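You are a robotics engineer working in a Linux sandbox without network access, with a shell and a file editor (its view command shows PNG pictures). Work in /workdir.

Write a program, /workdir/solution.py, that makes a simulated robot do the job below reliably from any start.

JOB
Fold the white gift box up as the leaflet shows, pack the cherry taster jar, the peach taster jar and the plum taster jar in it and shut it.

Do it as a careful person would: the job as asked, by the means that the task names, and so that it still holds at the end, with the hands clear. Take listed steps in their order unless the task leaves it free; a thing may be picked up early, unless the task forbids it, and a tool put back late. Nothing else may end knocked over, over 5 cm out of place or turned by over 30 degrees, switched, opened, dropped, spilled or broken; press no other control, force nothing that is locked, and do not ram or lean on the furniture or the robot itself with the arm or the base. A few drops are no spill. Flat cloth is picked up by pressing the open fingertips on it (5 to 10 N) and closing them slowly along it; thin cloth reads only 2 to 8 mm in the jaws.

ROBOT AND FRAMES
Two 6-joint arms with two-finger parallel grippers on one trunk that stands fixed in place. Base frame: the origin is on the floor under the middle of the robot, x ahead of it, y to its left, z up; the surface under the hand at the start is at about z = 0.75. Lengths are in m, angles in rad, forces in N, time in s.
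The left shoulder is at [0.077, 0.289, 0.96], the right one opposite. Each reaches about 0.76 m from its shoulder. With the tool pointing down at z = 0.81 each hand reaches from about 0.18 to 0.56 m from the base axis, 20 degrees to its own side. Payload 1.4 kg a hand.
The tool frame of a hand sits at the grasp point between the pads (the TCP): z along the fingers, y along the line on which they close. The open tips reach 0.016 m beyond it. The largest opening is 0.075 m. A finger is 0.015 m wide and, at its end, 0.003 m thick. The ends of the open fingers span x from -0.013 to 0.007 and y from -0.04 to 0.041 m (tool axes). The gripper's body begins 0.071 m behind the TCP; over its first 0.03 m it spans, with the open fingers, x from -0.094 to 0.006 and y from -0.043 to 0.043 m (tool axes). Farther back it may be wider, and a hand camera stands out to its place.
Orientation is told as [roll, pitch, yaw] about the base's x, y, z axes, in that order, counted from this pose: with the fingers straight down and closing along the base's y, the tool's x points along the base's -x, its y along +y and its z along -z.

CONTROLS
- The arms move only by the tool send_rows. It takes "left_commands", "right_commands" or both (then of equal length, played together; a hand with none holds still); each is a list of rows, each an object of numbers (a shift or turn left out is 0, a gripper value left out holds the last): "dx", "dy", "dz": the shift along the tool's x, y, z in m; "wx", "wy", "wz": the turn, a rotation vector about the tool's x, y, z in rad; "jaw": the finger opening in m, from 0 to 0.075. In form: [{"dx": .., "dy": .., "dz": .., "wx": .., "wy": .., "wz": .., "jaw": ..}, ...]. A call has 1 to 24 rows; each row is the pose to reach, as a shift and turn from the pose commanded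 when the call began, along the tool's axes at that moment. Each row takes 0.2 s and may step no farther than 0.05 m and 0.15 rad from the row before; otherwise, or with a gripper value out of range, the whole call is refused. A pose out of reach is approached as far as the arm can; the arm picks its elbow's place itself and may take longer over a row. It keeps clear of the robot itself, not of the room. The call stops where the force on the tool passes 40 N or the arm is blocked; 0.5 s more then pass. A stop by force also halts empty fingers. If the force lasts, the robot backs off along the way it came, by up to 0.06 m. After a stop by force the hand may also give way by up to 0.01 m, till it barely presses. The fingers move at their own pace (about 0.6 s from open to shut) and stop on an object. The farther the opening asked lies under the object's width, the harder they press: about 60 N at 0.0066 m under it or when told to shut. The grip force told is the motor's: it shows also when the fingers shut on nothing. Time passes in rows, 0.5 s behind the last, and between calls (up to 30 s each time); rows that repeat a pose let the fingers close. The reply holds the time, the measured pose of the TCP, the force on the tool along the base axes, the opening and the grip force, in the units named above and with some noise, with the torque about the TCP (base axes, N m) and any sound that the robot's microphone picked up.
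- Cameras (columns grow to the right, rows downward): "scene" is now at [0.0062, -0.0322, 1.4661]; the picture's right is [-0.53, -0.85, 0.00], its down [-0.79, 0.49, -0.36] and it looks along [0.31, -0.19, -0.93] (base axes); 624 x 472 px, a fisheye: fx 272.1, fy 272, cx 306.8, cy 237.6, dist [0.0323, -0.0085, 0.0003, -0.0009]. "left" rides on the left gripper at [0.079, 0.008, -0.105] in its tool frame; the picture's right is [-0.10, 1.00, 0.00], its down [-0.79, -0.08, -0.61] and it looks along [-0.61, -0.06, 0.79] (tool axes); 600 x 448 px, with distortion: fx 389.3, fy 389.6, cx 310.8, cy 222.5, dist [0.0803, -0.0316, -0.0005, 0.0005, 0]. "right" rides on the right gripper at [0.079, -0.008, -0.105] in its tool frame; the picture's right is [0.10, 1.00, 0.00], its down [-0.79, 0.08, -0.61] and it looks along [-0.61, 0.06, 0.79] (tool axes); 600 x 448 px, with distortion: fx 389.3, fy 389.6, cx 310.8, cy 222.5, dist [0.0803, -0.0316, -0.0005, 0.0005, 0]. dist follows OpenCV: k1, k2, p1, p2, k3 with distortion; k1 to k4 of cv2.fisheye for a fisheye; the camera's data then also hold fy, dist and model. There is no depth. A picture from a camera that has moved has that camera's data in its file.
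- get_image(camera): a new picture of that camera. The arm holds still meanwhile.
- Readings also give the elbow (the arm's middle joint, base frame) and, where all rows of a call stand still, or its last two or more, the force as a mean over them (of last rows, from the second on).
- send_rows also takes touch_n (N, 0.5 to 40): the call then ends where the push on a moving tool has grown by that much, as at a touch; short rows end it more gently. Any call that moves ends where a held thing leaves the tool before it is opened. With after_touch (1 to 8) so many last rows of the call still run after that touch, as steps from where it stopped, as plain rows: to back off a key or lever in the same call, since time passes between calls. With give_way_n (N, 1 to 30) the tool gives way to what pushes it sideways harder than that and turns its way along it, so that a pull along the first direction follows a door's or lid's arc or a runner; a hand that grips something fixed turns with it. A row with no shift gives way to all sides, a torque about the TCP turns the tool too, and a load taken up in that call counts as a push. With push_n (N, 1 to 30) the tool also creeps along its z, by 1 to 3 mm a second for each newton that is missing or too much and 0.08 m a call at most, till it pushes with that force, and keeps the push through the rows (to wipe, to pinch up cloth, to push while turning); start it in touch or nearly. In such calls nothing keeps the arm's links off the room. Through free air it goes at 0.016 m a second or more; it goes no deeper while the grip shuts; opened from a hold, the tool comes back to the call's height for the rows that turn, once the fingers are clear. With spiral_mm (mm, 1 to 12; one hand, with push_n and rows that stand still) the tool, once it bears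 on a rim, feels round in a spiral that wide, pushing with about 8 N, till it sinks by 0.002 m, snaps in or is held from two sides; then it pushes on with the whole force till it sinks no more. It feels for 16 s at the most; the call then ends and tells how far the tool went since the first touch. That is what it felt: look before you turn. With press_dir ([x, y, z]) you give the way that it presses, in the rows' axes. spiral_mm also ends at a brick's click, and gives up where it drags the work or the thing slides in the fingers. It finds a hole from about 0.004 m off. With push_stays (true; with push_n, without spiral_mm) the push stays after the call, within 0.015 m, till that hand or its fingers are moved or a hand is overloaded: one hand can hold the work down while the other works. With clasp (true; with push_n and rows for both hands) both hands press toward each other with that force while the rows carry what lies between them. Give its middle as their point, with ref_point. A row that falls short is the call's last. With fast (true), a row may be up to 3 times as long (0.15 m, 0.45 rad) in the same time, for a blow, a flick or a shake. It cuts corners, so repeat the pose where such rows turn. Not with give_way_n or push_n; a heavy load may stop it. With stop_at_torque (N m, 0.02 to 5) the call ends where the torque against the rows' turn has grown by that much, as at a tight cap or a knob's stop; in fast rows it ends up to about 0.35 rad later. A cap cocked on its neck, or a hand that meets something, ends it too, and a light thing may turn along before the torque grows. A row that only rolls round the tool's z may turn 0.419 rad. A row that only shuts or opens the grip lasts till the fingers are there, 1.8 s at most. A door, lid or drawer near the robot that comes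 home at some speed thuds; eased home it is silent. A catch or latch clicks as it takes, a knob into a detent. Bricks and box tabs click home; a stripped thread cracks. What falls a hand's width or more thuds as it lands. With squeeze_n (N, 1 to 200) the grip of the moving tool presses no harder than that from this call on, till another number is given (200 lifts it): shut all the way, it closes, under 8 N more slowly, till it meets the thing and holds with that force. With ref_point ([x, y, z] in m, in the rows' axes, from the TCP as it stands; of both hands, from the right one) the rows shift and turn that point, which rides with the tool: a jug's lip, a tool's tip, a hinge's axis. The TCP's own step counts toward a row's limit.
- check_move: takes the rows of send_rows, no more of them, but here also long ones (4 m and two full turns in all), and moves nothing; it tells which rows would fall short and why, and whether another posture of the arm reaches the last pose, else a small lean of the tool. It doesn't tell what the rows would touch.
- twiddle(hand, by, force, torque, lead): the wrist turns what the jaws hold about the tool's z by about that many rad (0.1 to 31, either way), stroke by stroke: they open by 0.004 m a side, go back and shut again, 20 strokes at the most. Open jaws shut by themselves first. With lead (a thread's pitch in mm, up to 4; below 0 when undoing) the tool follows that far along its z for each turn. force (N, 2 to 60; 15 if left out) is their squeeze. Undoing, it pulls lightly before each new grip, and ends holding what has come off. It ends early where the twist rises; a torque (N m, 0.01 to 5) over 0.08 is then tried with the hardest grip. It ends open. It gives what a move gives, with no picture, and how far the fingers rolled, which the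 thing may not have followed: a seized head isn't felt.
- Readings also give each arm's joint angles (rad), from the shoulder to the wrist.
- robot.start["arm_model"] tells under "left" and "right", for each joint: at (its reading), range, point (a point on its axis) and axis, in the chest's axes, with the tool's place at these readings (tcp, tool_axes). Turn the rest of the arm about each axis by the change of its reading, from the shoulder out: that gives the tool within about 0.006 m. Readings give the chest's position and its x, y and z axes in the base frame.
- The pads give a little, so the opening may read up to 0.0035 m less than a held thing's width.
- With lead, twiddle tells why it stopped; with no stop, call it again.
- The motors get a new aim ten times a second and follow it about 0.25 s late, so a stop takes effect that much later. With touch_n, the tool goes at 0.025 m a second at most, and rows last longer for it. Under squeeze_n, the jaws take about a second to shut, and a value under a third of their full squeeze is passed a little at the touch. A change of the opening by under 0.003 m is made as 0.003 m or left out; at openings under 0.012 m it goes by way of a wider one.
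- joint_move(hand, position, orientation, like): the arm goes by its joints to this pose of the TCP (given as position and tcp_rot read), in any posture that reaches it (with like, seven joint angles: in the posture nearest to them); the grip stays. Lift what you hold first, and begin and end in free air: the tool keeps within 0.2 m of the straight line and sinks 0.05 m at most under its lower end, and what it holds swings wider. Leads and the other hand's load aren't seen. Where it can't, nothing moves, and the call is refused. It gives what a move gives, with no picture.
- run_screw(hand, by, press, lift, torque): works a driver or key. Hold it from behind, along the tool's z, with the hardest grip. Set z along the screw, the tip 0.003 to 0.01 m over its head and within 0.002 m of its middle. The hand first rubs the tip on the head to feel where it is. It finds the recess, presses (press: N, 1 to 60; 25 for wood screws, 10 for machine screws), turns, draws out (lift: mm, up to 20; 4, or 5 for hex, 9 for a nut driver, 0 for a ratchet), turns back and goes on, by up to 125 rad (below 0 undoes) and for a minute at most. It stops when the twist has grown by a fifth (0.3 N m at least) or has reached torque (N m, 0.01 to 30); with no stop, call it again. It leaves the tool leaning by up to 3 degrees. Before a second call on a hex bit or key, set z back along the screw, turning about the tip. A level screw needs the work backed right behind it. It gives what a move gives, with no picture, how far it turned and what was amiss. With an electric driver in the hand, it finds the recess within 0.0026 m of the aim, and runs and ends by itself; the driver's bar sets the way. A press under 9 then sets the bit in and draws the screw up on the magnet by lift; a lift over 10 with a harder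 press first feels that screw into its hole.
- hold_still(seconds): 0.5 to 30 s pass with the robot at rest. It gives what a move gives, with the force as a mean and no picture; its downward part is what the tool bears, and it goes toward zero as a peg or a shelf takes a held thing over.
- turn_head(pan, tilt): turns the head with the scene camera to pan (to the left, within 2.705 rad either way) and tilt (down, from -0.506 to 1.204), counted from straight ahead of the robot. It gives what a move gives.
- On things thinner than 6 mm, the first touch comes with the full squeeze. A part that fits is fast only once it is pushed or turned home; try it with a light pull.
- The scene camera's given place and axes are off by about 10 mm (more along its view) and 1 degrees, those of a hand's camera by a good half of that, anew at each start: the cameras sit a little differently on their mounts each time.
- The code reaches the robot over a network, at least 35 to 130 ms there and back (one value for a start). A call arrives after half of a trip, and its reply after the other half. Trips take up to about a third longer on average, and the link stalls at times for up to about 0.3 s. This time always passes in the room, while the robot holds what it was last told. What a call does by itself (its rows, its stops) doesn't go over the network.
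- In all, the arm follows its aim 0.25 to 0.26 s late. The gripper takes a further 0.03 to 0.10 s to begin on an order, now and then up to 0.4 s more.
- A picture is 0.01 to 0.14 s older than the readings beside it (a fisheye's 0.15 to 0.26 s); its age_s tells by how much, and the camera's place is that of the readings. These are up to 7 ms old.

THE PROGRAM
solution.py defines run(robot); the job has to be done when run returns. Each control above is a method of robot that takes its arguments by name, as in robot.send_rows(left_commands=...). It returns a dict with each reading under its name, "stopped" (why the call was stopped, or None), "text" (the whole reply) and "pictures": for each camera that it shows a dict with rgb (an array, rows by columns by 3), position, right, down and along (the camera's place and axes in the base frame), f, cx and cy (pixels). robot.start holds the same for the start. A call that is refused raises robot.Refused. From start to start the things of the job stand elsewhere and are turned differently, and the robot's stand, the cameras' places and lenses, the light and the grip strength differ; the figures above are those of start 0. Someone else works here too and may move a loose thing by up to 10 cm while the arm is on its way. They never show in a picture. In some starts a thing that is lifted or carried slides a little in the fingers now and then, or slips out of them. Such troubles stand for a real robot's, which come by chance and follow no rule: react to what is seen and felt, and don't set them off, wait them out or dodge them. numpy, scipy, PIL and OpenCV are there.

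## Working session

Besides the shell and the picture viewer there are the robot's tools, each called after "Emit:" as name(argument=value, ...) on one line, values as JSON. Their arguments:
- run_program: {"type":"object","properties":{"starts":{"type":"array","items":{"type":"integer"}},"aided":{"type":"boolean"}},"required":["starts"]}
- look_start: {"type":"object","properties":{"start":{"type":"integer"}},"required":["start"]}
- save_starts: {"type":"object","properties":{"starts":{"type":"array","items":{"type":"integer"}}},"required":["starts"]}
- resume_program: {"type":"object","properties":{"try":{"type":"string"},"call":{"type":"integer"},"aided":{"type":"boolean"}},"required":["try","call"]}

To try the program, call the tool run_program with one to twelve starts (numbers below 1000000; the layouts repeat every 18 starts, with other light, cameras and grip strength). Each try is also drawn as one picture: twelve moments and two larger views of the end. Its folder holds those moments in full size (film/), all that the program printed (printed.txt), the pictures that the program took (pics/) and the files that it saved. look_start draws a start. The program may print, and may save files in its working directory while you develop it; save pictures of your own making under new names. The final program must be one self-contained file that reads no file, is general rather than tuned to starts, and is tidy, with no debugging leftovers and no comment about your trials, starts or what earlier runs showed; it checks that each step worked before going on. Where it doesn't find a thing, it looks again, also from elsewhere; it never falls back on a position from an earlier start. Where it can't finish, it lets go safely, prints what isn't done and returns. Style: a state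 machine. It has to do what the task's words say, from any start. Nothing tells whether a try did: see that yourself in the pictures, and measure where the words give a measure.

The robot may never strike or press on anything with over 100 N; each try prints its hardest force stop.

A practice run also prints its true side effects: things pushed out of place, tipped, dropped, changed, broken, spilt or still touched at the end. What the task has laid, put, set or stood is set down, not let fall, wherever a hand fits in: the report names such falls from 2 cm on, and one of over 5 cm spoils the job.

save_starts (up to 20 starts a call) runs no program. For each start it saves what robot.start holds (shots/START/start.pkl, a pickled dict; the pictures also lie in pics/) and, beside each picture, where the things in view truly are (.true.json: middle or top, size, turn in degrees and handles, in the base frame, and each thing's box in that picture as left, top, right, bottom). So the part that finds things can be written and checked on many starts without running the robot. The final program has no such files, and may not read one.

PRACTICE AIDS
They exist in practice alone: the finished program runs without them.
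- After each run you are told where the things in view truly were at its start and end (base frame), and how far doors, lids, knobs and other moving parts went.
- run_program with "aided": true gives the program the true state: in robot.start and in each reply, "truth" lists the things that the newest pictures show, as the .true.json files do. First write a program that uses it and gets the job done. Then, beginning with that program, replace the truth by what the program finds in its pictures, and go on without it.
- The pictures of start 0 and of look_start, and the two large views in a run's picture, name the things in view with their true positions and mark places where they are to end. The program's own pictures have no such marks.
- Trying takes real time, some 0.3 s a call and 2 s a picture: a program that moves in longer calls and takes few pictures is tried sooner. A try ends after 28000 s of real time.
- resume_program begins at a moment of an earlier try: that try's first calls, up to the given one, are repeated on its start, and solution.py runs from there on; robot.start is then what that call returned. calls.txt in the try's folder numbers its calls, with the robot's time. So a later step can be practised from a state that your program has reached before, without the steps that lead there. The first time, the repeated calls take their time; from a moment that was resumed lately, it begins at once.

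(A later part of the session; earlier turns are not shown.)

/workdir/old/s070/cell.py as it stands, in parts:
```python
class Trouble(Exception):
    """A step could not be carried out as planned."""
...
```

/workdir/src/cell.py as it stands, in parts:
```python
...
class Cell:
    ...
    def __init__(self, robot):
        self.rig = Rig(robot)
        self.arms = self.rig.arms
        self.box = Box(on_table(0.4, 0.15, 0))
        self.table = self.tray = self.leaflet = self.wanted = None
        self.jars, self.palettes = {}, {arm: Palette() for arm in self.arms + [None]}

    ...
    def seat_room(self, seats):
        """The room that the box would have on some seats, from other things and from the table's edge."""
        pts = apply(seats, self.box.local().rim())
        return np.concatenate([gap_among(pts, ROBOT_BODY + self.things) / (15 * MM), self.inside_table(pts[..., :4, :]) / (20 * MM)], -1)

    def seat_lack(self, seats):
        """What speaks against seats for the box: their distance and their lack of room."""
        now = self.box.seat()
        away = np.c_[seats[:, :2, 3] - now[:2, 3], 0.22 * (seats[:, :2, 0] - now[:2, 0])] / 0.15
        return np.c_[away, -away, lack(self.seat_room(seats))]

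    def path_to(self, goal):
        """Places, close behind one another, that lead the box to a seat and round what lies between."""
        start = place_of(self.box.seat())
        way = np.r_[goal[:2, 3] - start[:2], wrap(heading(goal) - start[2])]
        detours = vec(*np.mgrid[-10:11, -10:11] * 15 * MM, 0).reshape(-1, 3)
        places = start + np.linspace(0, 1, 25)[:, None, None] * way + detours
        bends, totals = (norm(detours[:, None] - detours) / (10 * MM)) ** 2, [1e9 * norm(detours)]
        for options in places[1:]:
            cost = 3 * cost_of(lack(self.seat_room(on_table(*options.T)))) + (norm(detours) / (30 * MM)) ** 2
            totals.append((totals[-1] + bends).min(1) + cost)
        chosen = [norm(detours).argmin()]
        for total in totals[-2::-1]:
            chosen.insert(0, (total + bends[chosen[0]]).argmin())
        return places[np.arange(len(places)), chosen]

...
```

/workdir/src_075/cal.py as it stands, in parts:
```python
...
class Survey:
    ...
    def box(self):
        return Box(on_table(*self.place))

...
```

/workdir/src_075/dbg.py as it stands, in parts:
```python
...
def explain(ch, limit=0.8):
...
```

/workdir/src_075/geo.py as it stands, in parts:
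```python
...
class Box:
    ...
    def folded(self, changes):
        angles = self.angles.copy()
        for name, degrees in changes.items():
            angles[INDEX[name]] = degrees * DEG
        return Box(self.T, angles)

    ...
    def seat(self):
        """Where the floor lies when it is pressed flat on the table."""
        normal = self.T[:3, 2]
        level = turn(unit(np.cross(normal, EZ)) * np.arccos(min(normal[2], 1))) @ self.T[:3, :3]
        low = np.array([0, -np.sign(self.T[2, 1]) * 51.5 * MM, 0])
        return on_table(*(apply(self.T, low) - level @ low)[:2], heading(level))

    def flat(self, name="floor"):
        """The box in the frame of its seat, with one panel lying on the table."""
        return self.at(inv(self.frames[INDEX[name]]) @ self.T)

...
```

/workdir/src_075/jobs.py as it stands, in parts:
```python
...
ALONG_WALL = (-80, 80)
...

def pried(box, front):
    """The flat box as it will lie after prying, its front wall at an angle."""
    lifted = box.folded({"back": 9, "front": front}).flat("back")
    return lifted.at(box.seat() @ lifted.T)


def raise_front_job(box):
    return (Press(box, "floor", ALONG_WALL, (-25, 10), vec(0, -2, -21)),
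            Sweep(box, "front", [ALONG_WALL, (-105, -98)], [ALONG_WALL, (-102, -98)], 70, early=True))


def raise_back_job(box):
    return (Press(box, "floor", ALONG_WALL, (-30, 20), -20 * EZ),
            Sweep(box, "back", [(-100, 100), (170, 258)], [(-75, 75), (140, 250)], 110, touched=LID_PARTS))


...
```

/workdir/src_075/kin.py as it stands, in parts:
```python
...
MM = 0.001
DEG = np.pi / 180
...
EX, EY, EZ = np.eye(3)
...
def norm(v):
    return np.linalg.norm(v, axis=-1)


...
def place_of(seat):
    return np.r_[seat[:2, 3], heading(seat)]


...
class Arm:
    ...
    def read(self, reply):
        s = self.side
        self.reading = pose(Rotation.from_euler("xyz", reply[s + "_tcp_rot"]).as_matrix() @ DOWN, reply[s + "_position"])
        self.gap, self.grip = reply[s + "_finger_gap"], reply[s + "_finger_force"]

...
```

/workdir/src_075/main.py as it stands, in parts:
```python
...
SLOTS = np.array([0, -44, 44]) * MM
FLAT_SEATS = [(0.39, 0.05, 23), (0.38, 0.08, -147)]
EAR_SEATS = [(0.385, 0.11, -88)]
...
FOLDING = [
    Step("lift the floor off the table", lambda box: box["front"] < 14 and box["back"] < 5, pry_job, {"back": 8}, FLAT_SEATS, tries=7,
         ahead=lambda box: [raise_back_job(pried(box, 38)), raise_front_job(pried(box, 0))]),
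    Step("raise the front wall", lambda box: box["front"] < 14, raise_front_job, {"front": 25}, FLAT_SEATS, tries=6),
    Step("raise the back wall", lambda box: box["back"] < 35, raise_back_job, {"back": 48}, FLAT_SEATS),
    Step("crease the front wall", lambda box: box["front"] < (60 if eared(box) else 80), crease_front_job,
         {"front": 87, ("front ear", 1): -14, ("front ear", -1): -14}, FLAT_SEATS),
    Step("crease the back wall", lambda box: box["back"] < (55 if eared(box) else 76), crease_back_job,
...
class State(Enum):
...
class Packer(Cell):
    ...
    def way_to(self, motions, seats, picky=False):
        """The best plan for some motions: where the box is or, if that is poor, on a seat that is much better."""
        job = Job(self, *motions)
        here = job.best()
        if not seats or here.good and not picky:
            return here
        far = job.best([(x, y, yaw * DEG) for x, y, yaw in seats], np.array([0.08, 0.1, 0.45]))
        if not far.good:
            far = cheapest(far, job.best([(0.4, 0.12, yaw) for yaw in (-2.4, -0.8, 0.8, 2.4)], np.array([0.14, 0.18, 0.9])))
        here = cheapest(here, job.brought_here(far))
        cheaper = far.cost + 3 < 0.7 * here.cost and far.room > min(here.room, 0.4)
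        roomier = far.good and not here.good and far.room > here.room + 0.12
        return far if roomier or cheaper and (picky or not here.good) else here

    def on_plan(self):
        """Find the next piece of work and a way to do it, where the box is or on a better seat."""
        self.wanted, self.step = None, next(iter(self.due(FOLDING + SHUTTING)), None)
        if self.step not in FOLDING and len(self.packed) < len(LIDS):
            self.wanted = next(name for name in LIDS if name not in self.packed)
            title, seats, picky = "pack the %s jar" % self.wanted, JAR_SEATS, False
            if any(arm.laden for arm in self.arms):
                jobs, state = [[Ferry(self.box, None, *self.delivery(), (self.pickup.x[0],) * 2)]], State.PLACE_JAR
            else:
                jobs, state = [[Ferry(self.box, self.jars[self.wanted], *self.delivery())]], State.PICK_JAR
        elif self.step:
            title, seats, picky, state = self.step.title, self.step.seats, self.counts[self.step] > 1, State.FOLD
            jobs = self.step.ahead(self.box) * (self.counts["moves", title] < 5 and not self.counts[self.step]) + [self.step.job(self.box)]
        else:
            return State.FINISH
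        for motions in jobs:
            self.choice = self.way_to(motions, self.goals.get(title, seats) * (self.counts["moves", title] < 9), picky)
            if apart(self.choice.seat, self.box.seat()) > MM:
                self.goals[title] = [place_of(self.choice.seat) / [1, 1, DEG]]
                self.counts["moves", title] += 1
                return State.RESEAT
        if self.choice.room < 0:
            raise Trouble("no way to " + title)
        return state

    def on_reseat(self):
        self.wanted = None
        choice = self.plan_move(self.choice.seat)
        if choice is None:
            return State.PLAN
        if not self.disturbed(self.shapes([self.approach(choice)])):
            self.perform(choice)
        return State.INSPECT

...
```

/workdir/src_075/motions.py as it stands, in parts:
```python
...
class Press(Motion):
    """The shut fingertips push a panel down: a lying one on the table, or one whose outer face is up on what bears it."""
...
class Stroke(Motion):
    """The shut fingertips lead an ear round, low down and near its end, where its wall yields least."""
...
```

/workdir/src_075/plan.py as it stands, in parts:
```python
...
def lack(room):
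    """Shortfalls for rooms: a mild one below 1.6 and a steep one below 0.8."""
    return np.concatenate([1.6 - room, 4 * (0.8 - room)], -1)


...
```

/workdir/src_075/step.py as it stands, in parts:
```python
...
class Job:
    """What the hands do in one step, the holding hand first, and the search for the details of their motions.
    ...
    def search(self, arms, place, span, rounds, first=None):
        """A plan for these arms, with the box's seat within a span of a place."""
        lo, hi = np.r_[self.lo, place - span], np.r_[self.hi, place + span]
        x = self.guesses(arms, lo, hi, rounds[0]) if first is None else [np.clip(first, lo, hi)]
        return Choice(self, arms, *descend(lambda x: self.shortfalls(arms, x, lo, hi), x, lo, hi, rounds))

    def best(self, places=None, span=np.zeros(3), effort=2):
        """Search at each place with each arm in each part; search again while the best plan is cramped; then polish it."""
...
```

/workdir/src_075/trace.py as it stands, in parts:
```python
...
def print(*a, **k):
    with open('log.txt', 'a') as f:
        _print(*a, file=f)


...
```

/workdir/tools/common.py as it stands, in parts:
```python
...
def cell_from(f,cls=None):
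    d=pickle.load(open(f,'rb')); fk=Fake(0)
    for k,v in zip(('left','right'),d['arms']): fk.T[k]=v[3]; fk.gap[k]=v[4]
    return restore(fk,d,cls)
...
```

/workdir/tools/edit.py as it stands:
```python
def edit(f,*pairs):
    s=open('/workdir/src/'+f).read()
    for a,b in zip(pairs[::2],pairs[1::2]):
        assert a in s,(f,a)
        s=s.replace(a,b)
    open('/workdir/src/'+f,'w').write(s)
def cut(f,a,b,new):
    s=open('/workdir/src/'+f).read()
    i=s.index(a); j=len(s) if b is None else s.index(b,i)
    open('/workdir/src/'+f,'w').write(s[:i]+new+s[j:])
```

```bash
cd /workdir; cat > /tmp/w/ed.py <<'EOF'
exec(open('/workdir/tools/edit.py').read())
cut('cell.py','    def seat_lack(','    def path_to(','''    def seat_lack(self, seats):
        """What speaks against seats for the box: their distance, their lack of room, and that no way led to one like them."""
        away = lambda seat: np.c_[seats[:, :2, 3] - seat[:2, 3], 0.22 * (seats[:, :2, 0] - seat[:2, 0])]
        far, barred = away(self.box.seat()) / 0.15, [7 - norm(away(seat)) / (10 * MM) for seat in self.barred]
        return np.column_stack([far, -far, lack(self.seat_room(seats)), *barred])

''')
edit('cell.py','''        self.jars, self.palettes = {}, {arm''','''        self.jars, self.barred, self.palettes = {}, [], {arm''')
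edit('main.py','''        if choice is None:
            return State.PLAN
''','''        if choice is None:
            self.barred, self.goals = self.barred + [self.choice.seat], {}
            return State.PLAN
''','''        if self.choice.room < 0:
            raise Trouble("no way to " + title)
        return state''','''        self.barred = []
        if self.choice.room < 0:
            raise Trouble("no way to " + title)
        return state''',
'''        if not far.good:
            far = cheapest''','''        if far.room < 0.3:
            far = cheapest''',
'''FLAT_SEATS = [(0.39, 0.05, 23), (0.38, 0.08, -147)]''','''FRONT_SEATS = [(0.40, 0.11, 20), (0.39, 0.12, -150)]
BACK_SEATS = [(0.39, 0.05, 25), (0.40, 0.14, -155)]''',
'''{"back": 8}, FLAT_SEATS, tries=7,
         ahead=lambda box: [raise_back_job(pried(box, 38)), raise_front_job(pried(box, 0))]),''','''{"back": 8}, FRONT_SEATS, tries=7,
         ahead=lambda box: [raise_front_job(pried(box))]),''',
'{"front": 25}, FLAT_SEATS','{"front": 25}, FRONT_SEATS','{"back": 48}, FLAT_SEATS','{"back": 48}, BACK_SEATS','-14}, FLAT_SEATS','-14}, FRONT_SEATS')
edit('jobs.py','''def pried(box, front):
    """The flat box as it will lie after prying, its front wall at an angle."""
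    lifted = box.folded({"back": 9, "front": front}).flat("back")''','''def pried(box):
    """The flat box as it will lie after prying."""
    lifted = box.folded({"back": 9}).flat("back")''')
EOF
python3 /tmp/w/ed.py; grep -n "barred\|goals" src/*.py; cat src/dbg.py | sed -n 60,126p
```

```text
src/cell.py:13:        self.jars, self.barred, self.palettes = {}, [], {arm: Palette() for arm in self.arms + [None]}
src/cell.py:38:        far, barred = away(self.box.seat()) / 0.15, [7 - norm(away(seat)) / (10 * MM) for seat in self.barred]
src/cell.py:39:        return np.column_stack([far, -far, lack(self.seat_room(seats)), *barred])
src/main.py:111:        self.loose, self.others, self.goals = [], [], {}
src/main.py:238:            self.choice = self.way_to(motions, self.goals.get(title, seats) * (self.counts["moves", title] < 9), picky)
src/main.py:240:                self.goals[title] = [place_of(self.choice.seat) / [1, 1, DEG]]
src/main.py:243:        self.barred = []
src/main.py:252:            self.barred, self.goals = self.barred + [self.choice.seat], {}
        self.robot, self.n, self.start, self.Refused = robot, n, start or robot.start, robot.Refused

    def __getattr__(self, name):
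        f = getattr(self.robot, name)
        def call(**k):
            self.n += 1
            r = f(**k)
            truth(r)
            return r
        return call


def checkpoint(c, **more):
    start = {k: v for k, v in c.rig.robot.start.items() if k in ('arm_model', 'chest axes', 'chest position') or k.startswith(('left_', 'right_'))}
    start['pictures'] = {k: dict(v, rgb=np.zeros(v['rgb'].shape[:2]+(0,), np.uint8)) for k, v in c.rig.robot.start['pictures'].items()}
    d = dict(start=start, n=c.rig.robot.n, arms=[(a.error, a.aim, a.jaw, a.reading, a.gap) for a in c.arms], scene=c.rig.scene_error, box=(c.box.T, c.box.angles),
             things=[(s.seat, s.half, s.top, s.radius) for s in c.things], table=c.table, jars=c.jars, true=dict(TRUE), more=more, packed=getattr(c, 'packed', {}),
             palettes=[zlib.compress(p.counts.tobytes()) for p in c.palettes.values()])
    pickle.dump(d, open('cp%d.pkl' % d['n'], 'wb'))


def restore(robot, d, cls=None):
    if isinstance(d, str):
        d = pickle.loads(zlib.decompress(base64.b64decode(d)))
    c = (cls or Packer)(Counted(robot, d['start'], d['n']))
    for a, v in zip(c.arms, d['arms']):
        a.error, a.aim, a.jaw, a.reading, a.gap = v
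    for a in c.arms: a.lens.size, a.lens.rgb = np.array([600, 448]), np.zeros((448, 600, 3), np.uint8)
    c.rig.scene_error, c.box, c.table = d['scene'], Box(*d['box']), d['table']
    c.tray, c.leaflet = [Slab(*seat[:2, 3], heading(seat), *(2 * half), *rest) for seat, half, *rest in d['things'][:2]]
    c.jars, c.packed, c.calibrated = d.get('jars', {}), d.get('packed', {}), True
    if c.jars: c.tray.top = TRAY[2]
    c.rig.reply = robot.start
    TRUE.update(d['true'])
    c.more = d['more']
    c.clicked = {s for s in FOLDING if s.title in c.more.get('clicked', ()) or ('clicked' not in c.more and s.latches and not s.due(c.box))}
    for p, v in zip(c.palettes.values(), d.get('palettes', ())): p.counts = np.frombuffer(zlib.decompress(v), np.float32).reshape(p.counts.shape).copy()
    return c


def explain(ch, limit=0.8):
    if not VERBOSE: return print('  %s cost %.0f room %.2f at %.2f %.2f %d' % (ch.arms[0].side[0], ch.cost, ch.room, *ch.x[-3:-1], ch.x[-1] / DEG))
    job, arms = ch.job, ch.arms
    x = ch.x[None]; seats = on_table(*x[:, -3:].T); keys = job.keys(x)
    flaws = job.rooms(arms, x)[1]
    out = ['%s cost %.1f room %.2f flaws %.1f seat %.1f' % (arms[0].side[0], ch.cost, ch.room, (flaws ** 2).sum(), cost_of(job.cell.seat_lack(seats))[0])]
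    centres, now = [], {}
    for h, (arm, ks) in enumerate(zip(arms, keys)):
        q, give, room = job.reach(arm, seats, ks)
        if room.min() < limit: out.append('%d.%d %s %.1f' % (h, room.argmin() % len(ks), ['lee', 'aimlee', 'lag', 'table', 'jump'][room.argmin() // len(ks)], room.min()))
        centres.append(both_balls(arm, q, np.array([k.gap for k in ks]), give))
        r = room_around(centres[-1], job.cell.things)[:, 0]
        if r.min() < limit: out.append('%d.%d obst %.1f b%d' % (h, r.min(1).argmin(), r.min(), r.min(0).argmin()))
    for h, (m, part) in enumerate(zip(job.motions, np.split(x.T, job.cuts))):
        if min([9] + [r[0] for r in m.rooms(*part)]) < limit: out.append('%d own' % h)
    for moment in moments(keys):
        for hand, i in moment.items(): now[hand] = keys[hand][i], centres[hand][:, i]
        box = keys[hand][i].box or box
        for h, (k, at) in now.items():
            r = room_at(at[0], box, seats, k.touched, k.depth)[0]
            if r.min() < limit and (h == hand or r.min() < 0.6): out.append('%d.%d box(h%d) %.1f b%d' % (hand, i, h, r.min(), r.argmin()))
        if len(now) == 2:
            r = room_between(now[0][1], now[1][1]).min()
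            if r < limit: out.append('%d.%d arms %.1f' % (hand, i, r))
    print('  ' + '; '.join(out)[:300]); print('  x', ' '.join('%.2f' % v if abs(v) < 10 else '%d' % v for v in ch.x))
```

```bash
cd /workdir; for s in 18 24; do awk '/plan fold the right front ear/{p=1} /plan fold the right back ear/{p=0} p' runs/075_start$s/log.txt | cut -c1-210; echo; done
```

```text
413 plan fold the right front ear in: l cost 28 room 0.84 cpu 13 -> (0.40 0.17 -73)
413 -- RESEAT n168 
440 do Pinch l -29 -81 1.57 0.34 0.45 0.12 -0.11
442    . l -30,-54,18 F 0,0,-1 g26 ft1/1 | F=86 B=86 lfe=-42 lbe=-8 rfe=-42 (451 115 y-7 t0)
445    . l -31,-53,16 F 0,0,0 g2 ft0/1 | F=87 B=85 lfe=-42 lbe=-8 rfe=-42 (451 115 y-7 t0)
448    . l -122,54,16 F 0,0,-2 g2 ft2/1 | F=86 B=81 lfe=-42 lbe=-8 rfe=-42 (394 168 y-73 t0)
449    . l -122,54,16 F 0,0,0 g26 ft1/2 | F=86 B=81 lfe=-42 lbe=-8 rfe=-42 (394 168 y-73 t0)
451    . l -127,51,77 F 0,0,2 g26 ft2/1 | F=86 B=81 lfe=-42 lbe=-8 rfe=-42 (394 168 y-73 t0)
451 -- INSPECT n177 
451 look1 sh0.92 F=85 B=81 L=-3 rfe=-42 rbe=-9 lfe=-43 lbe=-4 box(0.397 0.167 0.749 y-73 t0) ERR 3 -1 y-0.1 lbe+4 cpu 0
459 look3 sh0.95 F=86 B=82 rfe=-43 rbe=-8 lfe=-43 lbe=-8 box(0.397 0.167 0.750 y-73 t0) ERR 3 -1 y-0.0  cpu 2
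459 -- PLAN n183 
459 plan fold the right front ear in: l cost 24 room 0.71 cpu 5 
459 -- FOLD n183 fold the right front ear in
469 do Press+Stroke l -75 -14 0.30 0.18 -3.76 21 -0.36 0.67 0.14 -1.00 0.21 1.18 0.40 0.17 -1.27
470    . l -77,-14,10 F 1,0,-2 g0 ft4/2 | F=86 B=81 lfe=-42 lbe=-8 rfe=-42 (394 168 y-73 t0)
472    . l -84,-19,2 F 1,0,-19 g0 ft18/0 | F=86 B=81 lfe=-42 lbe=-8 rfe=-42 (394 168 y-73 t0)
481    . r 59,-42,23 F -4,0,-1 g0 ft20/5 | F=101 B=81 lfe=-42 lbe=-8 rfe=28 rO=-4 (406 180 y-65 t1)
483    . r 59,-42,23 F -4,0,-1 g0 ft19/3 | F=101 B=81 lfe=-42 lbe=-8 rfe=28 rO=-4 (406 180 y-64 t1)
484    . r 57,-31,50 F -1,1,0 g0 ft19/2 | F=103 B=81 lfe=-42 lbe=-8 rfe=11 (406 181 y-64 t0)
485    . r 56,-30,87 F 0,0,0 g0 ft20/2 | F=96 B=81 lfe=-42 lbe=-8 rfe=8 (407 181 y-64 t0)
487    . l -88,-22,38 F -1,0,2 g0 ft6/1 | F=96 B=81 lfe=-42 lbe=-8 rfe=8 (407 180 y-64 t0)
487 -- INSPECT n194 
487 look1 sh0.94 F=96 B=82 rfe=32 rbe=-11 lfe=-44 lbe=-8 box(0.409 0.178 0.750 y-64 t0) ERR 2 -2 y0.1 rfe+23 cpu 1
496 look3 sh0.91 F=95 B=81 rfe=7 rbe=-8 rI=2 lfe=-43 lbe=-8 box(0.409 0.178 0.751 y-64 t0) ERR 2 -2 y0.0  cpu 3
496 -- PLAN n200 
496 plan fold the right front ear in: l cost 21 room 0.59 cpu 4 
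496 -- FOLD n200 fold the right front ear in
512 do Press+Stroke l -50 -2.84 0.25 0.11 -0.18 24 -0.40 0.77 1.66 -0.91 -0.05 2.88 0.41 0.18 -1.12
513    . l -52,-1,10 F 0,0,-1 g0 ft4/1 | F=96 B=81 lfe=-42 lbe=-8 rfe=8 rbe=-8 (407 180 y-64 t0)
515    . l -57,-9,2 F 1,0,-18 g0 ft17/1 | F=96 B=81 lfe=-42 lbe=-8 rfe=8 (407 180 y-64 t0)
525    . r 80,-37,21 F -7,0,-3 g0 ft18/14 | F=94 B=81 lfe=-42 lbe=-8 rfe=14 (417 193 y-54 t0)
526    . r 80,-37,21 F -7,0,-3 g0 ft17/7 | F=94 B=81 lfe=-42 lbe=-8 rfe=13 (417 193 y-54 t0)
528    . r 60,-26,46 F -1,0,1 g0 ft16/13 | F=93 B=81 lfe=-42 lbe=-8 rfe=9 rbe=-8 (417 195 y-53 t0)
529    . r 59,-26,80 F 0,0,2 g0 ft17/5 | F=93 B=81 lfe=-42 lbe=-8 rfe=9 (417 195 y-53 t0)
531    . l -62,-8,41 F 0,-1,2 g0 ft3/1 | F=93 B=81 lfe=-42 lbe=-8 rfe=9 (418 194 y-53 t0)
531 -- INSPECT n212 
531 look1 sh0.94 F=64 B=81 TK=-2 rfe=4 rbe=-8 rT=3 lfe=-36 lbe=-10 lW=4 lO=2 box(0.419 0.192 0.750 y-52 t0) ERR 1 -2 y0.6 F-29 rfe-5 lfe+6 cpu 2
541 look3 sh0.93 F=92 B=81 rfe=9 rbe=-8 rT=2 rI=2 lfe=-43 lbe=-9 box(0.420 0.193 0.750 y-53 t0) ERR 2 -1 y0.3  cpu 5
541 -- PLAN n218 
541 plan fold the right front ear in: l cost 14 room 0.95 cpu 9 -> (0.39 0.14 -64)
541 -- RESEAT n218 
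563 do Pinch l -40 -89 1.57 0.40 0.42 0.19 -0.92
566    . l -41,-50,27 F 0,0,-2 g26 ft1/2 | F=93 B=81 lfe=-42 lbe=-8 rfe=9 (418 194 y-53 t0)
568    . l -42,-51,25 F 0,0,0 g2 ft0/1 | F=93 B=81 lfe=-42 lbe=-8 rfe=9 (417 194 y-53 t0)
570    . l -28,-94,25 F 0,1,-4 g2 ft5/2 | F=87 B=80 lfe=-42 lbe=-8 rfe=9 (391 145 y-64 t0)
571    . l -28,-94,23 F 0,0,0 g26 ft1/1 | F=87 B=80 lfe=-42 lbe=-8 rfe=9 (391 145 y-64 t0)
573    . l -31,-101,86 F 0,0,2 g26 ft5/1 | F=87 B=80 lfe=-42 lbe=-8 rfe=9 (391 145 y-64 t0)
573 -- INSPECT n227 
573 look1 sh0.94 F=64 B=81 rbe=-6 rT=3 lfe=-20 box(0.392 0.145 0.750 y-64 t0) ERR 1 -0 y0.3 F-22 rfe-9 lfe+22 lbe+8 cpu 2
583 look3 sh0.92 F=86 B=80 rfe=10 rbe=-8 rI=2 lfe=-42 lbe=-9 box(0.392 0.145 0.750 y-64 t0) ERR 1 0 y0.2  cpu 4
583 -- PLAN n233 
583 plan fold the right front ear in: l cost 7 room 1.16 cpu 5 
583 -- FOLD n233 fold the right front ear in
597 do Press+Stroke l -26 -13 0.30 0.13 0.38 18 -0.58 0.19 0.60 -0.69 -0.01 0.63 0.39 0.15 -1.11
599    . l -30,-14,9 F 1,0,-1 g0 ft3/1 | F=87 B=80 lfe=-42 lbe=-8 rfe=9 (391 145 y-64 t0)
601    . l -34,-17,3 F 1,0,-18 g0 ft17/1 | F=87 B=80 lfe=-42 lbe=-8 rfe=9 (391 145 y-64 t0)
610    . r 53,-42,19 F -1,-1,0 g0 ft17/6 | F=82 B=80 lfe=-42 lbe=-8 rfe=172 rbe=-8 (391 145 y-64 t0)
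611    . r 53,-42,19 F -1,-1,0 g0 ft17/1 | F=82 B=80 lfe=-42 lbe=-8 rfe=172 rbe=-8 (391 145 y-64 t0)
612    . r 55,-29,47 F 1,0,1 g0 ft16/11 | F=81 B=80 lfe=-42 lbe=-8 rfe=150 rbe=-8 (391 145 y-64 t0)
613    . r 56,-29,79 F 0,0,1 g0 ft16/3 | F=81 B=80 lfe=-42 lbe=-8 rfe=94 rbe=-8 (391 145 y-64 t0)
615    . l -37,-17,40 F 0,0,0 g0 ft1/0 | F=81 B=80 lfe=-42 lbe=-8 rfe=93 rbe=-8 (391 145 y-64 t0)
615 -- INSPECT n244 
615 look1 sh0.95 F=64 B=79 L=2 rbe=-12 rW=4 rI=2 lfe=-20 lbe=-11 lI=3 box(0.392 0.144 0.749 y-64 t0) ERR 1 -1 y0.4 F-16 rfe-93 rW+4 lfe+22 cpu 2
624 look3 sh0.92 F=81 B=81 rfe=93 rbe=-8 rI=2 lfe=-42 lbe=-8 box(0.393 0.145 0.751 y-64 t0) ERR 2 0 y0.4  cpu 5
624 -- PLAN n250 

431 plan fold the right front ear in: l cost 28 room 0.80 cpu 10 -> (0.42 0.14 -97)
431 -- RESEAT n172 
453 do Pinch r 65 -88 1.80 -0.58 0.50 0.06 -2.71
455    . r 63,-55,28 F 0,0,-1 g26 ft1/1 | F=87 B=85 lfe=-44 rfe=-44 rbe=-8 (499 51 y-156 t0)
458    . r 63,-53,25 F 0,0,1 g2 ft1/1 | F=87 B=85 lfe=-44 rfe=-44 rbe=-8 (498 53 y-156 t0)
461    . r 111,-81,25 F -1,0,-3 g2 ft0/3 | F=86 B=82 lfe=-44 rfe=-44 rbe=-8 (424 137 y-98 t0)
462    . r 111,-81,23 F 0,0,0 g27 ft1/1 | F=86 B=82 lfe=-44 rfe=-44 rbe=-8 (424 137 y-98 t0)
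464    . r 124,-72,84 F 0,0,1 g27 ft1/4 | F=86 B=82 lfe=-44 rfe=-44 rbe=-8 (424 137 y-98 t0)
464 -- INSPECT n181 
464 look1 sh0.84 F=86 B=83 rfe=-52 rbe=-6 lfe=-43 lbe=-7 box(0.422 0.143 0.750 y-98 t0) ERR -2 6 y0.4 rfe-8 cpu 1
473 look3 sh0.81 F=86 B=82 rfe=-43 rbe=-8 lfe=-44 lbe=-7 box(0.422 0.142 0.750 y-98 t0) ERR -2 5 y0.4  cpu 1
473 -- PLAN n187 
473 plan fold the right front ear in: l cost 22 room 0.75 cpu 10 
473 -- FOLD n187 fold the right front ear in
491 do Press+Stroke l -68 -21 0.38 -0.06 3.59 19 -0.69 0.53 3.11 -0.87 -0.08 2.81 0.42 0.14 -1.70
492    . l -69,-20,11 F 1,0,-1 g0 ft2/1 | F=86 B=82 lfe=-44 lbe=-8 (424 137 y-98 t0)
495    . l -74,-24,2 F 1,0,-19 g0 ft19/1 | F=86 B=82 lfe=-44 lbe=-8 (424 137 y-98 t0)
506    . r 80,-45,22 F -11,-1,-8 g0 ft19/17 | F=98 B=81 lfe=-44 lbe=-8 rfe=34 (438 144 y-90 t1)
508    . r 80,-44,22 F -12,-1,-8 g0 ft20/14 | F=98 B=81 lfe=-44 lbe=-8 rfe=34 (438 144 y-90 t1)
509    . r 69,-37,38 F -1,1,1 g0 ft19/2 | F=97 B=81 lfe=-44 lbe=-8 rfe=6 rbe=-8 (438 145 y-89 t0)
510    . r 57,-28,85 F 0,0,1 g0 ft18/2 | F=96 B=81 lfe=-44 lbe=-8 rfe=6 (438 145 y-89 t0)
512    . l -80,-22,39 F 0,0,1 g0 ft2/1 | F=96 B=81 lfe=-44 lbe=-8 rfe=6 (438 144 y-89 t0)
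512 -- INSPECT n199 
512 look1 sh0.79 F=98 B=81 TK=2 rbe=-8 lfe=-47 lbe=-8 box(0.435 0.150 0.750 y-89 t1) ERR -3 6 y-0.5 rfe-5 cpu 1
522 look3 sh0.94 F=96 B=81 rfe=6 rbe=-7 lfe=-43 lbe=-7 box(0.436 0.150 0.750 y-89 t0) ERR -2 6 y-0.2  cpu 2
522 -- PLAN n205 
522 plan fold the right front ear in: l cost 16 room 0.78 cpu 4 
522 -- FOLD n205 fold the right front ear in
534 do Press+Stroke l -80 -17 0.38 -0.11 3.50 24 -0.74 0.39 2.65 -0.86 -0.14 2.92 0.44 0.15 -1.56
536    . l -83,-18,9 F 1,0,-1 g0 ft2/1 | F=96 B=81 lfe=-44 lbe=-8 rfe=6 (438 144 y-89 t0)
538    . l -87,-20,2 F 1,0,-19 g0 ft19/0 | F=96 B=81 lfe=-44 lbe=-8 rfe=6 (438 144 y-89 t0)
545    . r 57,-50,23 F -2,0,-1 g0 ft20/3 | F=98 B=81 lfe=-44 lbe=-8 rfe=7 (454 154 y-80 t0)
546    . r 53,-48,24 F -1,0,0 g0 ft20/2 | F=96 B=81 lfe=-44 lbe=-8 rfe=7 (454 154 y-80 t0)
548    . r 55,-30,49 F 2,0,1 g0 ft19/1 | F=96 B=81 lfe=-44 lbe=-8 rfe=7 (454 154 y-80 t0)
549    . r 54,-28,84 F 2,0,1 g0 ft19/1 | F=96 B=81 lfe=-44 lbe=-8 rfe=7 (454 154 y-80 t0)
550    . l -92,-16,39 F 0,0,1 g0 ft2/1 | F=96 B=81 lfe=-44 lbe=-8 rfe=7 (454 153 y-80 t0)
550 -- INSPECT n216 
550 look1 sh0.80 F=96 B=79 TK=2 rfe=11 rbe=-7 rW=7 rO=2 lfe=-45 lO=-2 lT=3 lI=3 box(0.451 0.158 0.750 y-80 t1) ERR -3 5 y0.1 rW+7 lbe+6 cpu 2
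560 look3 sh0.91 F=96 B=81 rfe=8 rbe=-7 rT=1 rI=2 lfe=-43 lbe=-7 box(0.451 0.158 0.750 y-80 t0) ERR -3 5 y0.4  cpu 5
560 -- PLAN n222 
560 plan fold the right front ear in: l cost 21 room 0.77 cpu 9 
560 -- FOLD n222 fold the right front ear in
577 do Press+Stroke l -80 -3.33 0.15 0.08 -3.52 20 -0.60 0.60 2.57 -0.87 -0.14 2.85 0.45 0.16 -1.39
579    . l -82,-3,11 F 1,0,-1 g0 ft2/1 | F=96 B=81 lfe=-44 lbe=-8 rfe=7 (454 153 y-80 t0)
581    . l -87,-9,1 F 1,0,-18 g0 ft17/1 | F=96 B=81 lfe=-44 lbe=-8 rfe=7 (454 153 y-80 t0)
587    . r 52,-40,23 F 0,-1,0 g0 ft16/7 | F=88 B=81 lfe=-44 lbe=-8 rfe=170 rbe=-8 (454 153 y-80 t0)
588    . r 52,-40,23 F 0,-1,0 g0 ft16/0 | F=88 B=81 lfe=-44 lbe=-8 rfe=170 rbe=-8 (454 153 y-80 t0)
590    . r 56,-28,41 F 1,0,2 g0 ft17/2 | F=82 B=81 lfe=-44 lbe=-8 rfe=146 rbe=-8 (454 153 y-80 t0)
591    . r 57,-26,78 F 1,0,2 g0 ft16/2 | F=82 B=81 lfe=-44 lbe=-8 rfe=93 rbe=-8 (454 153 y-80 t0)
593    . l -86,-6,42 F 0,0,1 g0 ft2/1 | F=82 B=81 lfe=-44 lbe=-8 rfe=92 rbe=-8 (454 153 y-80 t0)
593 -- INSPECT n233 
593 look1 sh0.88 F=60 B=80 rfe=-4 rbe=-7 rT=4 lfe=-44 lbe=-4 lW=4 box(0.451 0.158 0.750 y-80 t0) ERR -3 5 y0.4 F-22 rfe-95 cpu 2
601 look3 sh0.89 F=83 B=80 rfe=92 rbe=-7 rI=2 lfe=-42 lbe=-8 box(0.452 0.158 0.750 y-79 t0) ERR -2 5 y0.6  cpu 5
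601 -- PLAN n239 
```

```bash
cd /workdir; cat > tools/ears.py <<'EOF'
import re,glob,sys
for d in sorted(glob.glob('/workdir/runs/07[2-9]_start*')+glob.glob('/workdir/runs/0[89]?_start*')):
    try: L=open(d+'/log.txt').read().split('\n')
    except: continue
    for i,l in enumerate(L):
        m=re.search(r'plan fold the (\w+) (\w+) ear in: (\w) cost (\d+) room (\S+)',l)
        if m and '->' not in l:
            blk=[]
            for k in L[i+1:]:
                if '-- INSPECT' in k or '-- RECOVER' in k: break
                blk.append(k)
            do=[k for k in blk if ' do ' in k]; st=[k for k in blk if ' . ' in k]
            if not do or not st: continue
            x=do[0].split()[4:]
            yaw=[int(re.search(r'y(-?\d+) t',k)[1]) for k in st if re.search(r'y(-?\d+) t',k)]
            key=m[1][0]+m[2][0]+'e'
            ang=[int((re.search(key+r'=(-?\d+)',k) or [0,0])[1]) for k in st]
            print(d[-11:].replace('start','').ljust(7)[-7:],key,m[3],'cost',m[4].rjust(3),'press',x[0].rjust(4),x[1].rjust(5),'h',x[5],'lean',x[6],x[7],x[9],x[10],'seat',*x[-3:],'spin',yaw[-1]-yaw[0] if yaw else '?','max',max(ang),'end',ang[-1], 'FAIL'*(ang[-1]<76))
EOF
python3 tools/ears.py | awk '$2=="rfe" || $2=="lfe"' | sort -k2,2 -k5,5n; grep -n "moment" src/geo.py
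```

```text
075_27  lfe r cost   8 press   10   -32 h 15 lean 0.40 0.57 0.76 0.02 seat 0.38 0.08 -1.80 spin 0 max 172 end 93 
075_24  lfe r cost   9 press   11   -33 h 18 lean 0.49 0.57 0.61 -0.11 seat 0.41 0.07 -1.64 spin 0 max 171 end 92 
075_28  lfe r cost   9 press 7.26   -27 h 16 lean 0.42 0.56 0.97 0.12 seat 0.36 0.07 -1.81 spin 0 max 172 end 93 
/074_8  lfe r cost  10 press   21   -24 h 16 lean 0.40 0.59 0.75 0.02 seat 0.36 0.09 -1.84 spin 0 max 170 end 92 
/074_3  lfe r cost  13 press   42 -8.79 h 16 lean 0.37 0.58 0.53 -0.11 seat 0.37 0.12 -1.82 spin 0 max 172 end 93 
074_12  lfe r cost  14 press   38   -25 h 15 lean -0.05 0.44 0.88 0.10 seat 0.36 0.13 -1.88 spin 0 max 172 end 93 
/074_4  lfe r cost  15 press   45   -29 h 18 lean 0.22 0.51 0.60 -0.14 seat 0.40 0.12 -1.67 spin 0 max 172 end 93 
075_18  lfe r cost  16 press   53   -30 h 14 lean 0.19 0.50 0.56 -0.15 seat 0.40 0.13 -1.67 spin 0 max 172 end 93 
075_18  rfe l cost   7 press  -26   -13 h 18 lean -0.58 0.19 -0.69 -0.01 seat 0.39 0.15 -1.11 spin 0 max 172 end 93 
075_24  rfe l cost  16 press  -80   -17 h 24 lean -0.74 0.39 -0.86 -0.14 seat 0.44 0.15 -1.56 spin 9 max 7 end 7 FAIL
075_28  rfe l cost  16 press  -33   -10 h 21 lean -0.40 0.47 -0.65 -0.08 seat 0.32 0.04 -1.25 spin 0 max 168 end 90 
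/074_8  rfe l cost  19 press  -40  7.20 h 21 lean -0.44 0.56 -0.78 0.06 seat 0.33 0.20 -1.09 spin 0 max 172 end 93 
/074_4  rfe l cost  20 press  -49   -10 h 22 lean -0.62 0.66 -0.92 -0.03 seat 0.40 0.18 -1.40 spin 0 max 167 end 90 
075_18  rfe l cost  21 press  -50 -2.84 h 24 lean -0.40 0.77 -0.91 -0.05 seat 0.41 0.18 -1.12 spin 11 max 14 end 9 FAIL
075_24  rfe l cost  21 press  -80 -3.33 h 20 lean -0.60 0.60 -0.87 -0.14 seat 0.45 0.16 -1.39 spin 0 max 170 end 92 
075_24  rfe l cost  22 press  -68   -21 h 19 lean -0.69 0.53 -0.87 -0.08 seat 0.42 0.14 -1.70 spin 9 max 34 end 6 FAIL
075_27  rfe l cost  23 press  -68 -6.67 h 21 lean -0.71 0.50 -0.86 -0.09 seat 0.38 0.20 -1.47 spin 2 max 172 end 94 
075_18  rfe l cost  24 press  -75   -14 h 21 lean -0.36 0.67 -1.00 0.21 seat 0.40 0.17 -1.27 spin 9 max 28 end 8 FAIL
074_12  rfe l cost  25 press  -80 -0.65 h 21 lean -0.65 0.66 -0.87 -0.12 seat 0.43 0.18 -1.31 spin 0 max 170 end 91 
/074_3  rfe l cost  29 press  -54   -10 h 23 lean -0.65 0.56 -0.55 -0.03 seat 0.42 0.17 -1.51 spin 2 max 172 end 94 
20:        self.moment = CREASE * np.ptp(self.outline @ self.axis[:2])
```

```bash
cd /workdir; cat > /tmp/w/ear.py <<'EOF'
exec(open('/workdir/tools/common.py').read())
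VERBOSE=1
class Stroke2(Stroke):
    def __init__(self,*a):
        Stroke.__init__(self,*a); self.bounds[0]=(13,14)
for run,n in (('075_start18',183),('075_start24',187)):
    c=cell_from(f'/workdir/runs/{run}/cp{n}.pkl'); b=c.box
    print(run,place_of(b.seat())/[1,1,DEG],'tray',place_of(c.tray.seat)/[1,1,DEG])
    for S in (Stroke,Stroke2):
        j=Job(c,Press(b, "floor", ALONG_WALL, (-35, 35), -20 * EZ), S(b, ("front ear", 1), 160))
        explain(j.best(),1.0)
    for yaw in (-120,-90,-60,-30,0,30):
        ch=j.best([(0.39,0.11,yaw*DEG)],np.array([.1,.13,.26]),effort=0); print(yaw,end=''); explain(ch,0.9)
EOF
OMP_NUM_THREADS=1 python3 /tmp/w/ear.py; grep -n "CREASE" src/geo.py
```

```text
075_start18 [  0.397   0.167 -73.025] tray [ 0.438 -0.172 85.   ]
  l cost 22.5 room 0.76 flaws 10.7 seat 0.0; 0.2 lag 0.8; 1.5 box(h1) 0.9 b26; 1.10 box(h1) 0.9 b46; 1.11 box(h1) 0.8 b28; 1.12 box(h1) 0.8 b28
  x -17 -7.38 0.20 0.29 0.74 24 -0.33 0.84 2.52 -0.87 0.13 0.83 0.40 0.17 -1.27
  l cost 26.9 room 0.71 flaws 19.5 seat 0.0; 1.3 box(h1) 0.9 b5; 1.11 box(h1) 0.7 b28; 1.12 box(h1) 0.7 b28; 1.14 box(h1) 0.9 b46
  x -80 -23 0.43 0.01 -3.15 13 -0.32 0.64 0.14 -0.79 0.12 0.87 0.40 0.17 -1.27
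-120  l cost 25.7 room 0.69 flaws 15.2 seat 1.3; 1.0 obst 0.8 b54; 1.3 box(h1) 0.7 b28
  x -59 -21 0.30 -0.06 -3.01 13 -0.70 0.53 3.25 -0.83 -0.11 2.81 0.48 0.17 -1.99
-90  l cost 25.2 room 0.76 flaws 17.9 seat 0.2; 1.5 obst 0.8 b58; 1.3 box(h1) 0.8 b28
  x -72 -10 0.35 0.22 -3.77 13 -0.66 0.56 -3.02 -0.84 -0.06 -3.56 0.42 0.19 -1.53
-60  l cost 19.6 room 0.84 flaws 8.4 seat 0.2; 1.11 box(h1) 0.8 b28; 1.12 box(h1) 0.8 b28
  x -13 -3.90 0.01 0.46 1.57 13 -0.12 0.71 0.06 -0.72 0.07 0.74 0.39 0.15 -1.06
-30  l cost 22.6 room 0.62 flaws 9.1 seat 3.1; 1.15 lee 0.8; 1.11 box(h1) 0.6 b28; 1.12 box(h1) 0.6 b28
  x -20 -7.84 0.29 0.07 0.27 13 0.37 0.67 0.11 -0.75 0.13 0.82 0.38 0.08 -0.78
0  l cost 195.3 room -0.41 flaws 20.2 seat 7.2; 0.2 obst 0.2 b44; 1.15 lee 0.5; 1.3 obst 0.4 b50; 0.1 box(h0) 0.8 b58; 0.2 box(h0) 0.8 b58; 1.4 box(h1) 0.9 b4; 1.5 box(h1) 0.7 b4; 1.6 box(h1) 0.6 b4; 1.7 box(h1) 0.5 b4; 1.8 box(h1) 0.6 b4; 1.9 box(h1) 0.2 b44; 1.10 box(h1) 0.0 b12; 1.11 box(h1) -0.4 b1
  x -80 -1.97 0.12 0.13 -2.45 14 -0.15 0.70 0.35 -0.34 0.08 2.67 0.39 0.02 -0.26
30  r cost 387.8 room -1.28 flaws 17.7 seat 12.7; 0.2 lag 0.8; 1.5 lee 0.7; 0.1 box(h0) 0.8 b21; 0.2 box(h0) 0.8 b21; 1.0 box(h1) 0.3 b58; 1.2 box(h1) -1.3 b5; 1.3 box(h1) 0.2 b28; 1.4 box(h1) -0.3 b28; 1.5 box(h1) -0.8 b28; 1.6 box(h1) 0.3 b6; 1.7 box(h1) 0.7 b17; 0.3 box(h0) 0.8 b21; 0.4 arms 0.7
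  x -72 -22 -0.07 0.20 2.19 13 -0.59 -0.64 -0.33 -0.55 -0.08 0.39 0.38 0.09 0.64
075_start24 [  0.422   0.142 -97.593] tray [ 0.41  -0.284 77.5  ]
  l cost 22.7 room 0.76 flaws 18.8 seat 0.0; 1.3 box(h1) 0.8 b28
  x -69 -20 0.44 0.14 2.43 23 -0.69 0.53 3.10 -0.89 -0.08 2.77 0.42 0.14 -1.70
  l cost 42.5 room 0.51 flaws 14.4 seat 0.0; 0.2 lag 0.5; 1.0 obst 0.8 b54; 0.1 box(h0) 0.8 b59; 0.2 box(h0) 0.8 b59; 1.3 box(h1) 0.7 b28; 1.6 box(h1) 0.9 b26; 1.7 box(h1) 0.9 b26; 1.11 box(h1) 0.9 b21; 1.12 box(h1) 0.9 b21; 0.3 box(h0) 0.8 b59
  x -56 -16 0.14 0.15 -0.01 13 -0.64 0.53 3.12 -0.87 -0.02 2.63 0.42 0.14 -1.70
-120  l cost 27.1 room 0.69 flaws 18.0 seat 0.3; 1.0 obst 0.8 b54; 1.3 box(h1) 0.7 b28
  x -74 -23 0.31 0.04 -3.74 14 -0.69 0.54 3.23 -0.83 -0.09 2.79 0.47 0.15 -1.96
-90  l cost 22.6 room 0.78 flaws 13.5 seat 0.3; 1.3 box(h1) 0.8 b28
  x -50 -15 0.25 0.08 -0.19 14 -0.65 0.58 3.23 -0.87 -0.02 2.63 0.40 0.11 -1.39
-60  l cost 30.8 room 0.76 flaws 19.9 seat 0.8; 1.9 box(h1) 0.8 b44; 1.11 box(h1) 0.8 b52; 1.12 box(h1) 0.8 b52; 1.13 box(h1) 0.8 b52
  x -80 -14 0.14 0.08 3.22 13 -0.61 0.86 0.79 -0.80 -0.04 2.99 0.41 0.21 -1.18
-30  l cost 23.0 room 0.66 flaws 9.3 seat 2.1; 1.10 box(h1) 0.8 b17; 1.11 box(h1) 0.7 b28; 1.12 box(h1) 0.7 b28
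  x -19 -11 0.30 0.05 0.28 13 -0.24 0.87 3.04 -1.00 0.24 1.26 0.37 0.10 -0.76
0  l cost 92.9 room 0.34 flaws 19.5 seat 13.7; 0.2 obst 0.8 b58; 1.15 lee 0.6; 1.5 obst 0.5 b59; 1.3 box(h1) 0.9 b9; 1.7 box(h1) 0.9 b6; 1.8 box(h1) 0.8 b28; 1.9 box(h1) 0.5 b28; 1.10 box(h1) 0.4 b34; 1.11 box(h1) 0.3 b34; 1.11 arms 0.8; 1.12 box(h1) 0.3 b34; 1.12 arms 0.8; 1.13 arms 0.7
  x -80 -8.33 0.23 0.38 1.16 13 -0.17 0.45 -0.45 -0.14 -0.06 -0.06 0.39 -0.02 -0.26
30  r cost 302.4 room -0.89 flaws 19.2 seat 31.7; 0.2 lag -0.9; 1.0 lee 0.5; 0.1 box(h0) 0.6 b21; 0.2 box(h0) 0.5 b21; 1.0 box(h0) 0.5 b21; 1.1 box(h0) 0.5 b21; 1.2 box(h0) 0.5 b21; 1.2 arms 0.9; 1.3 box(h0) 0.5 b21; 1.3 box(h1) -0.1 b4; 1.3 arms 0.7; 1.4 box(h0) 0.5 b21; 1.4 box(h1) -0.1 b4; 1.4 arms 0
  x -80 -35 -0.03 0.05 -4.00 13 0.48 0.42 0.37 -0.64 -0.03 -0.24 0.34 0.19 0.77
6:CREASE = 1.9  # N m to be asked for per metre of crease
20:        self.moment = CREASE * np.ptp(self.outline @ self.axis[:2])
66:CREASE_AXES = np.array([p.axis for p in PANELS])
76:        for p, R in zip(PANELS[1:], turn(CREASE_AXES * self.angles[:, None])[1:]):
```

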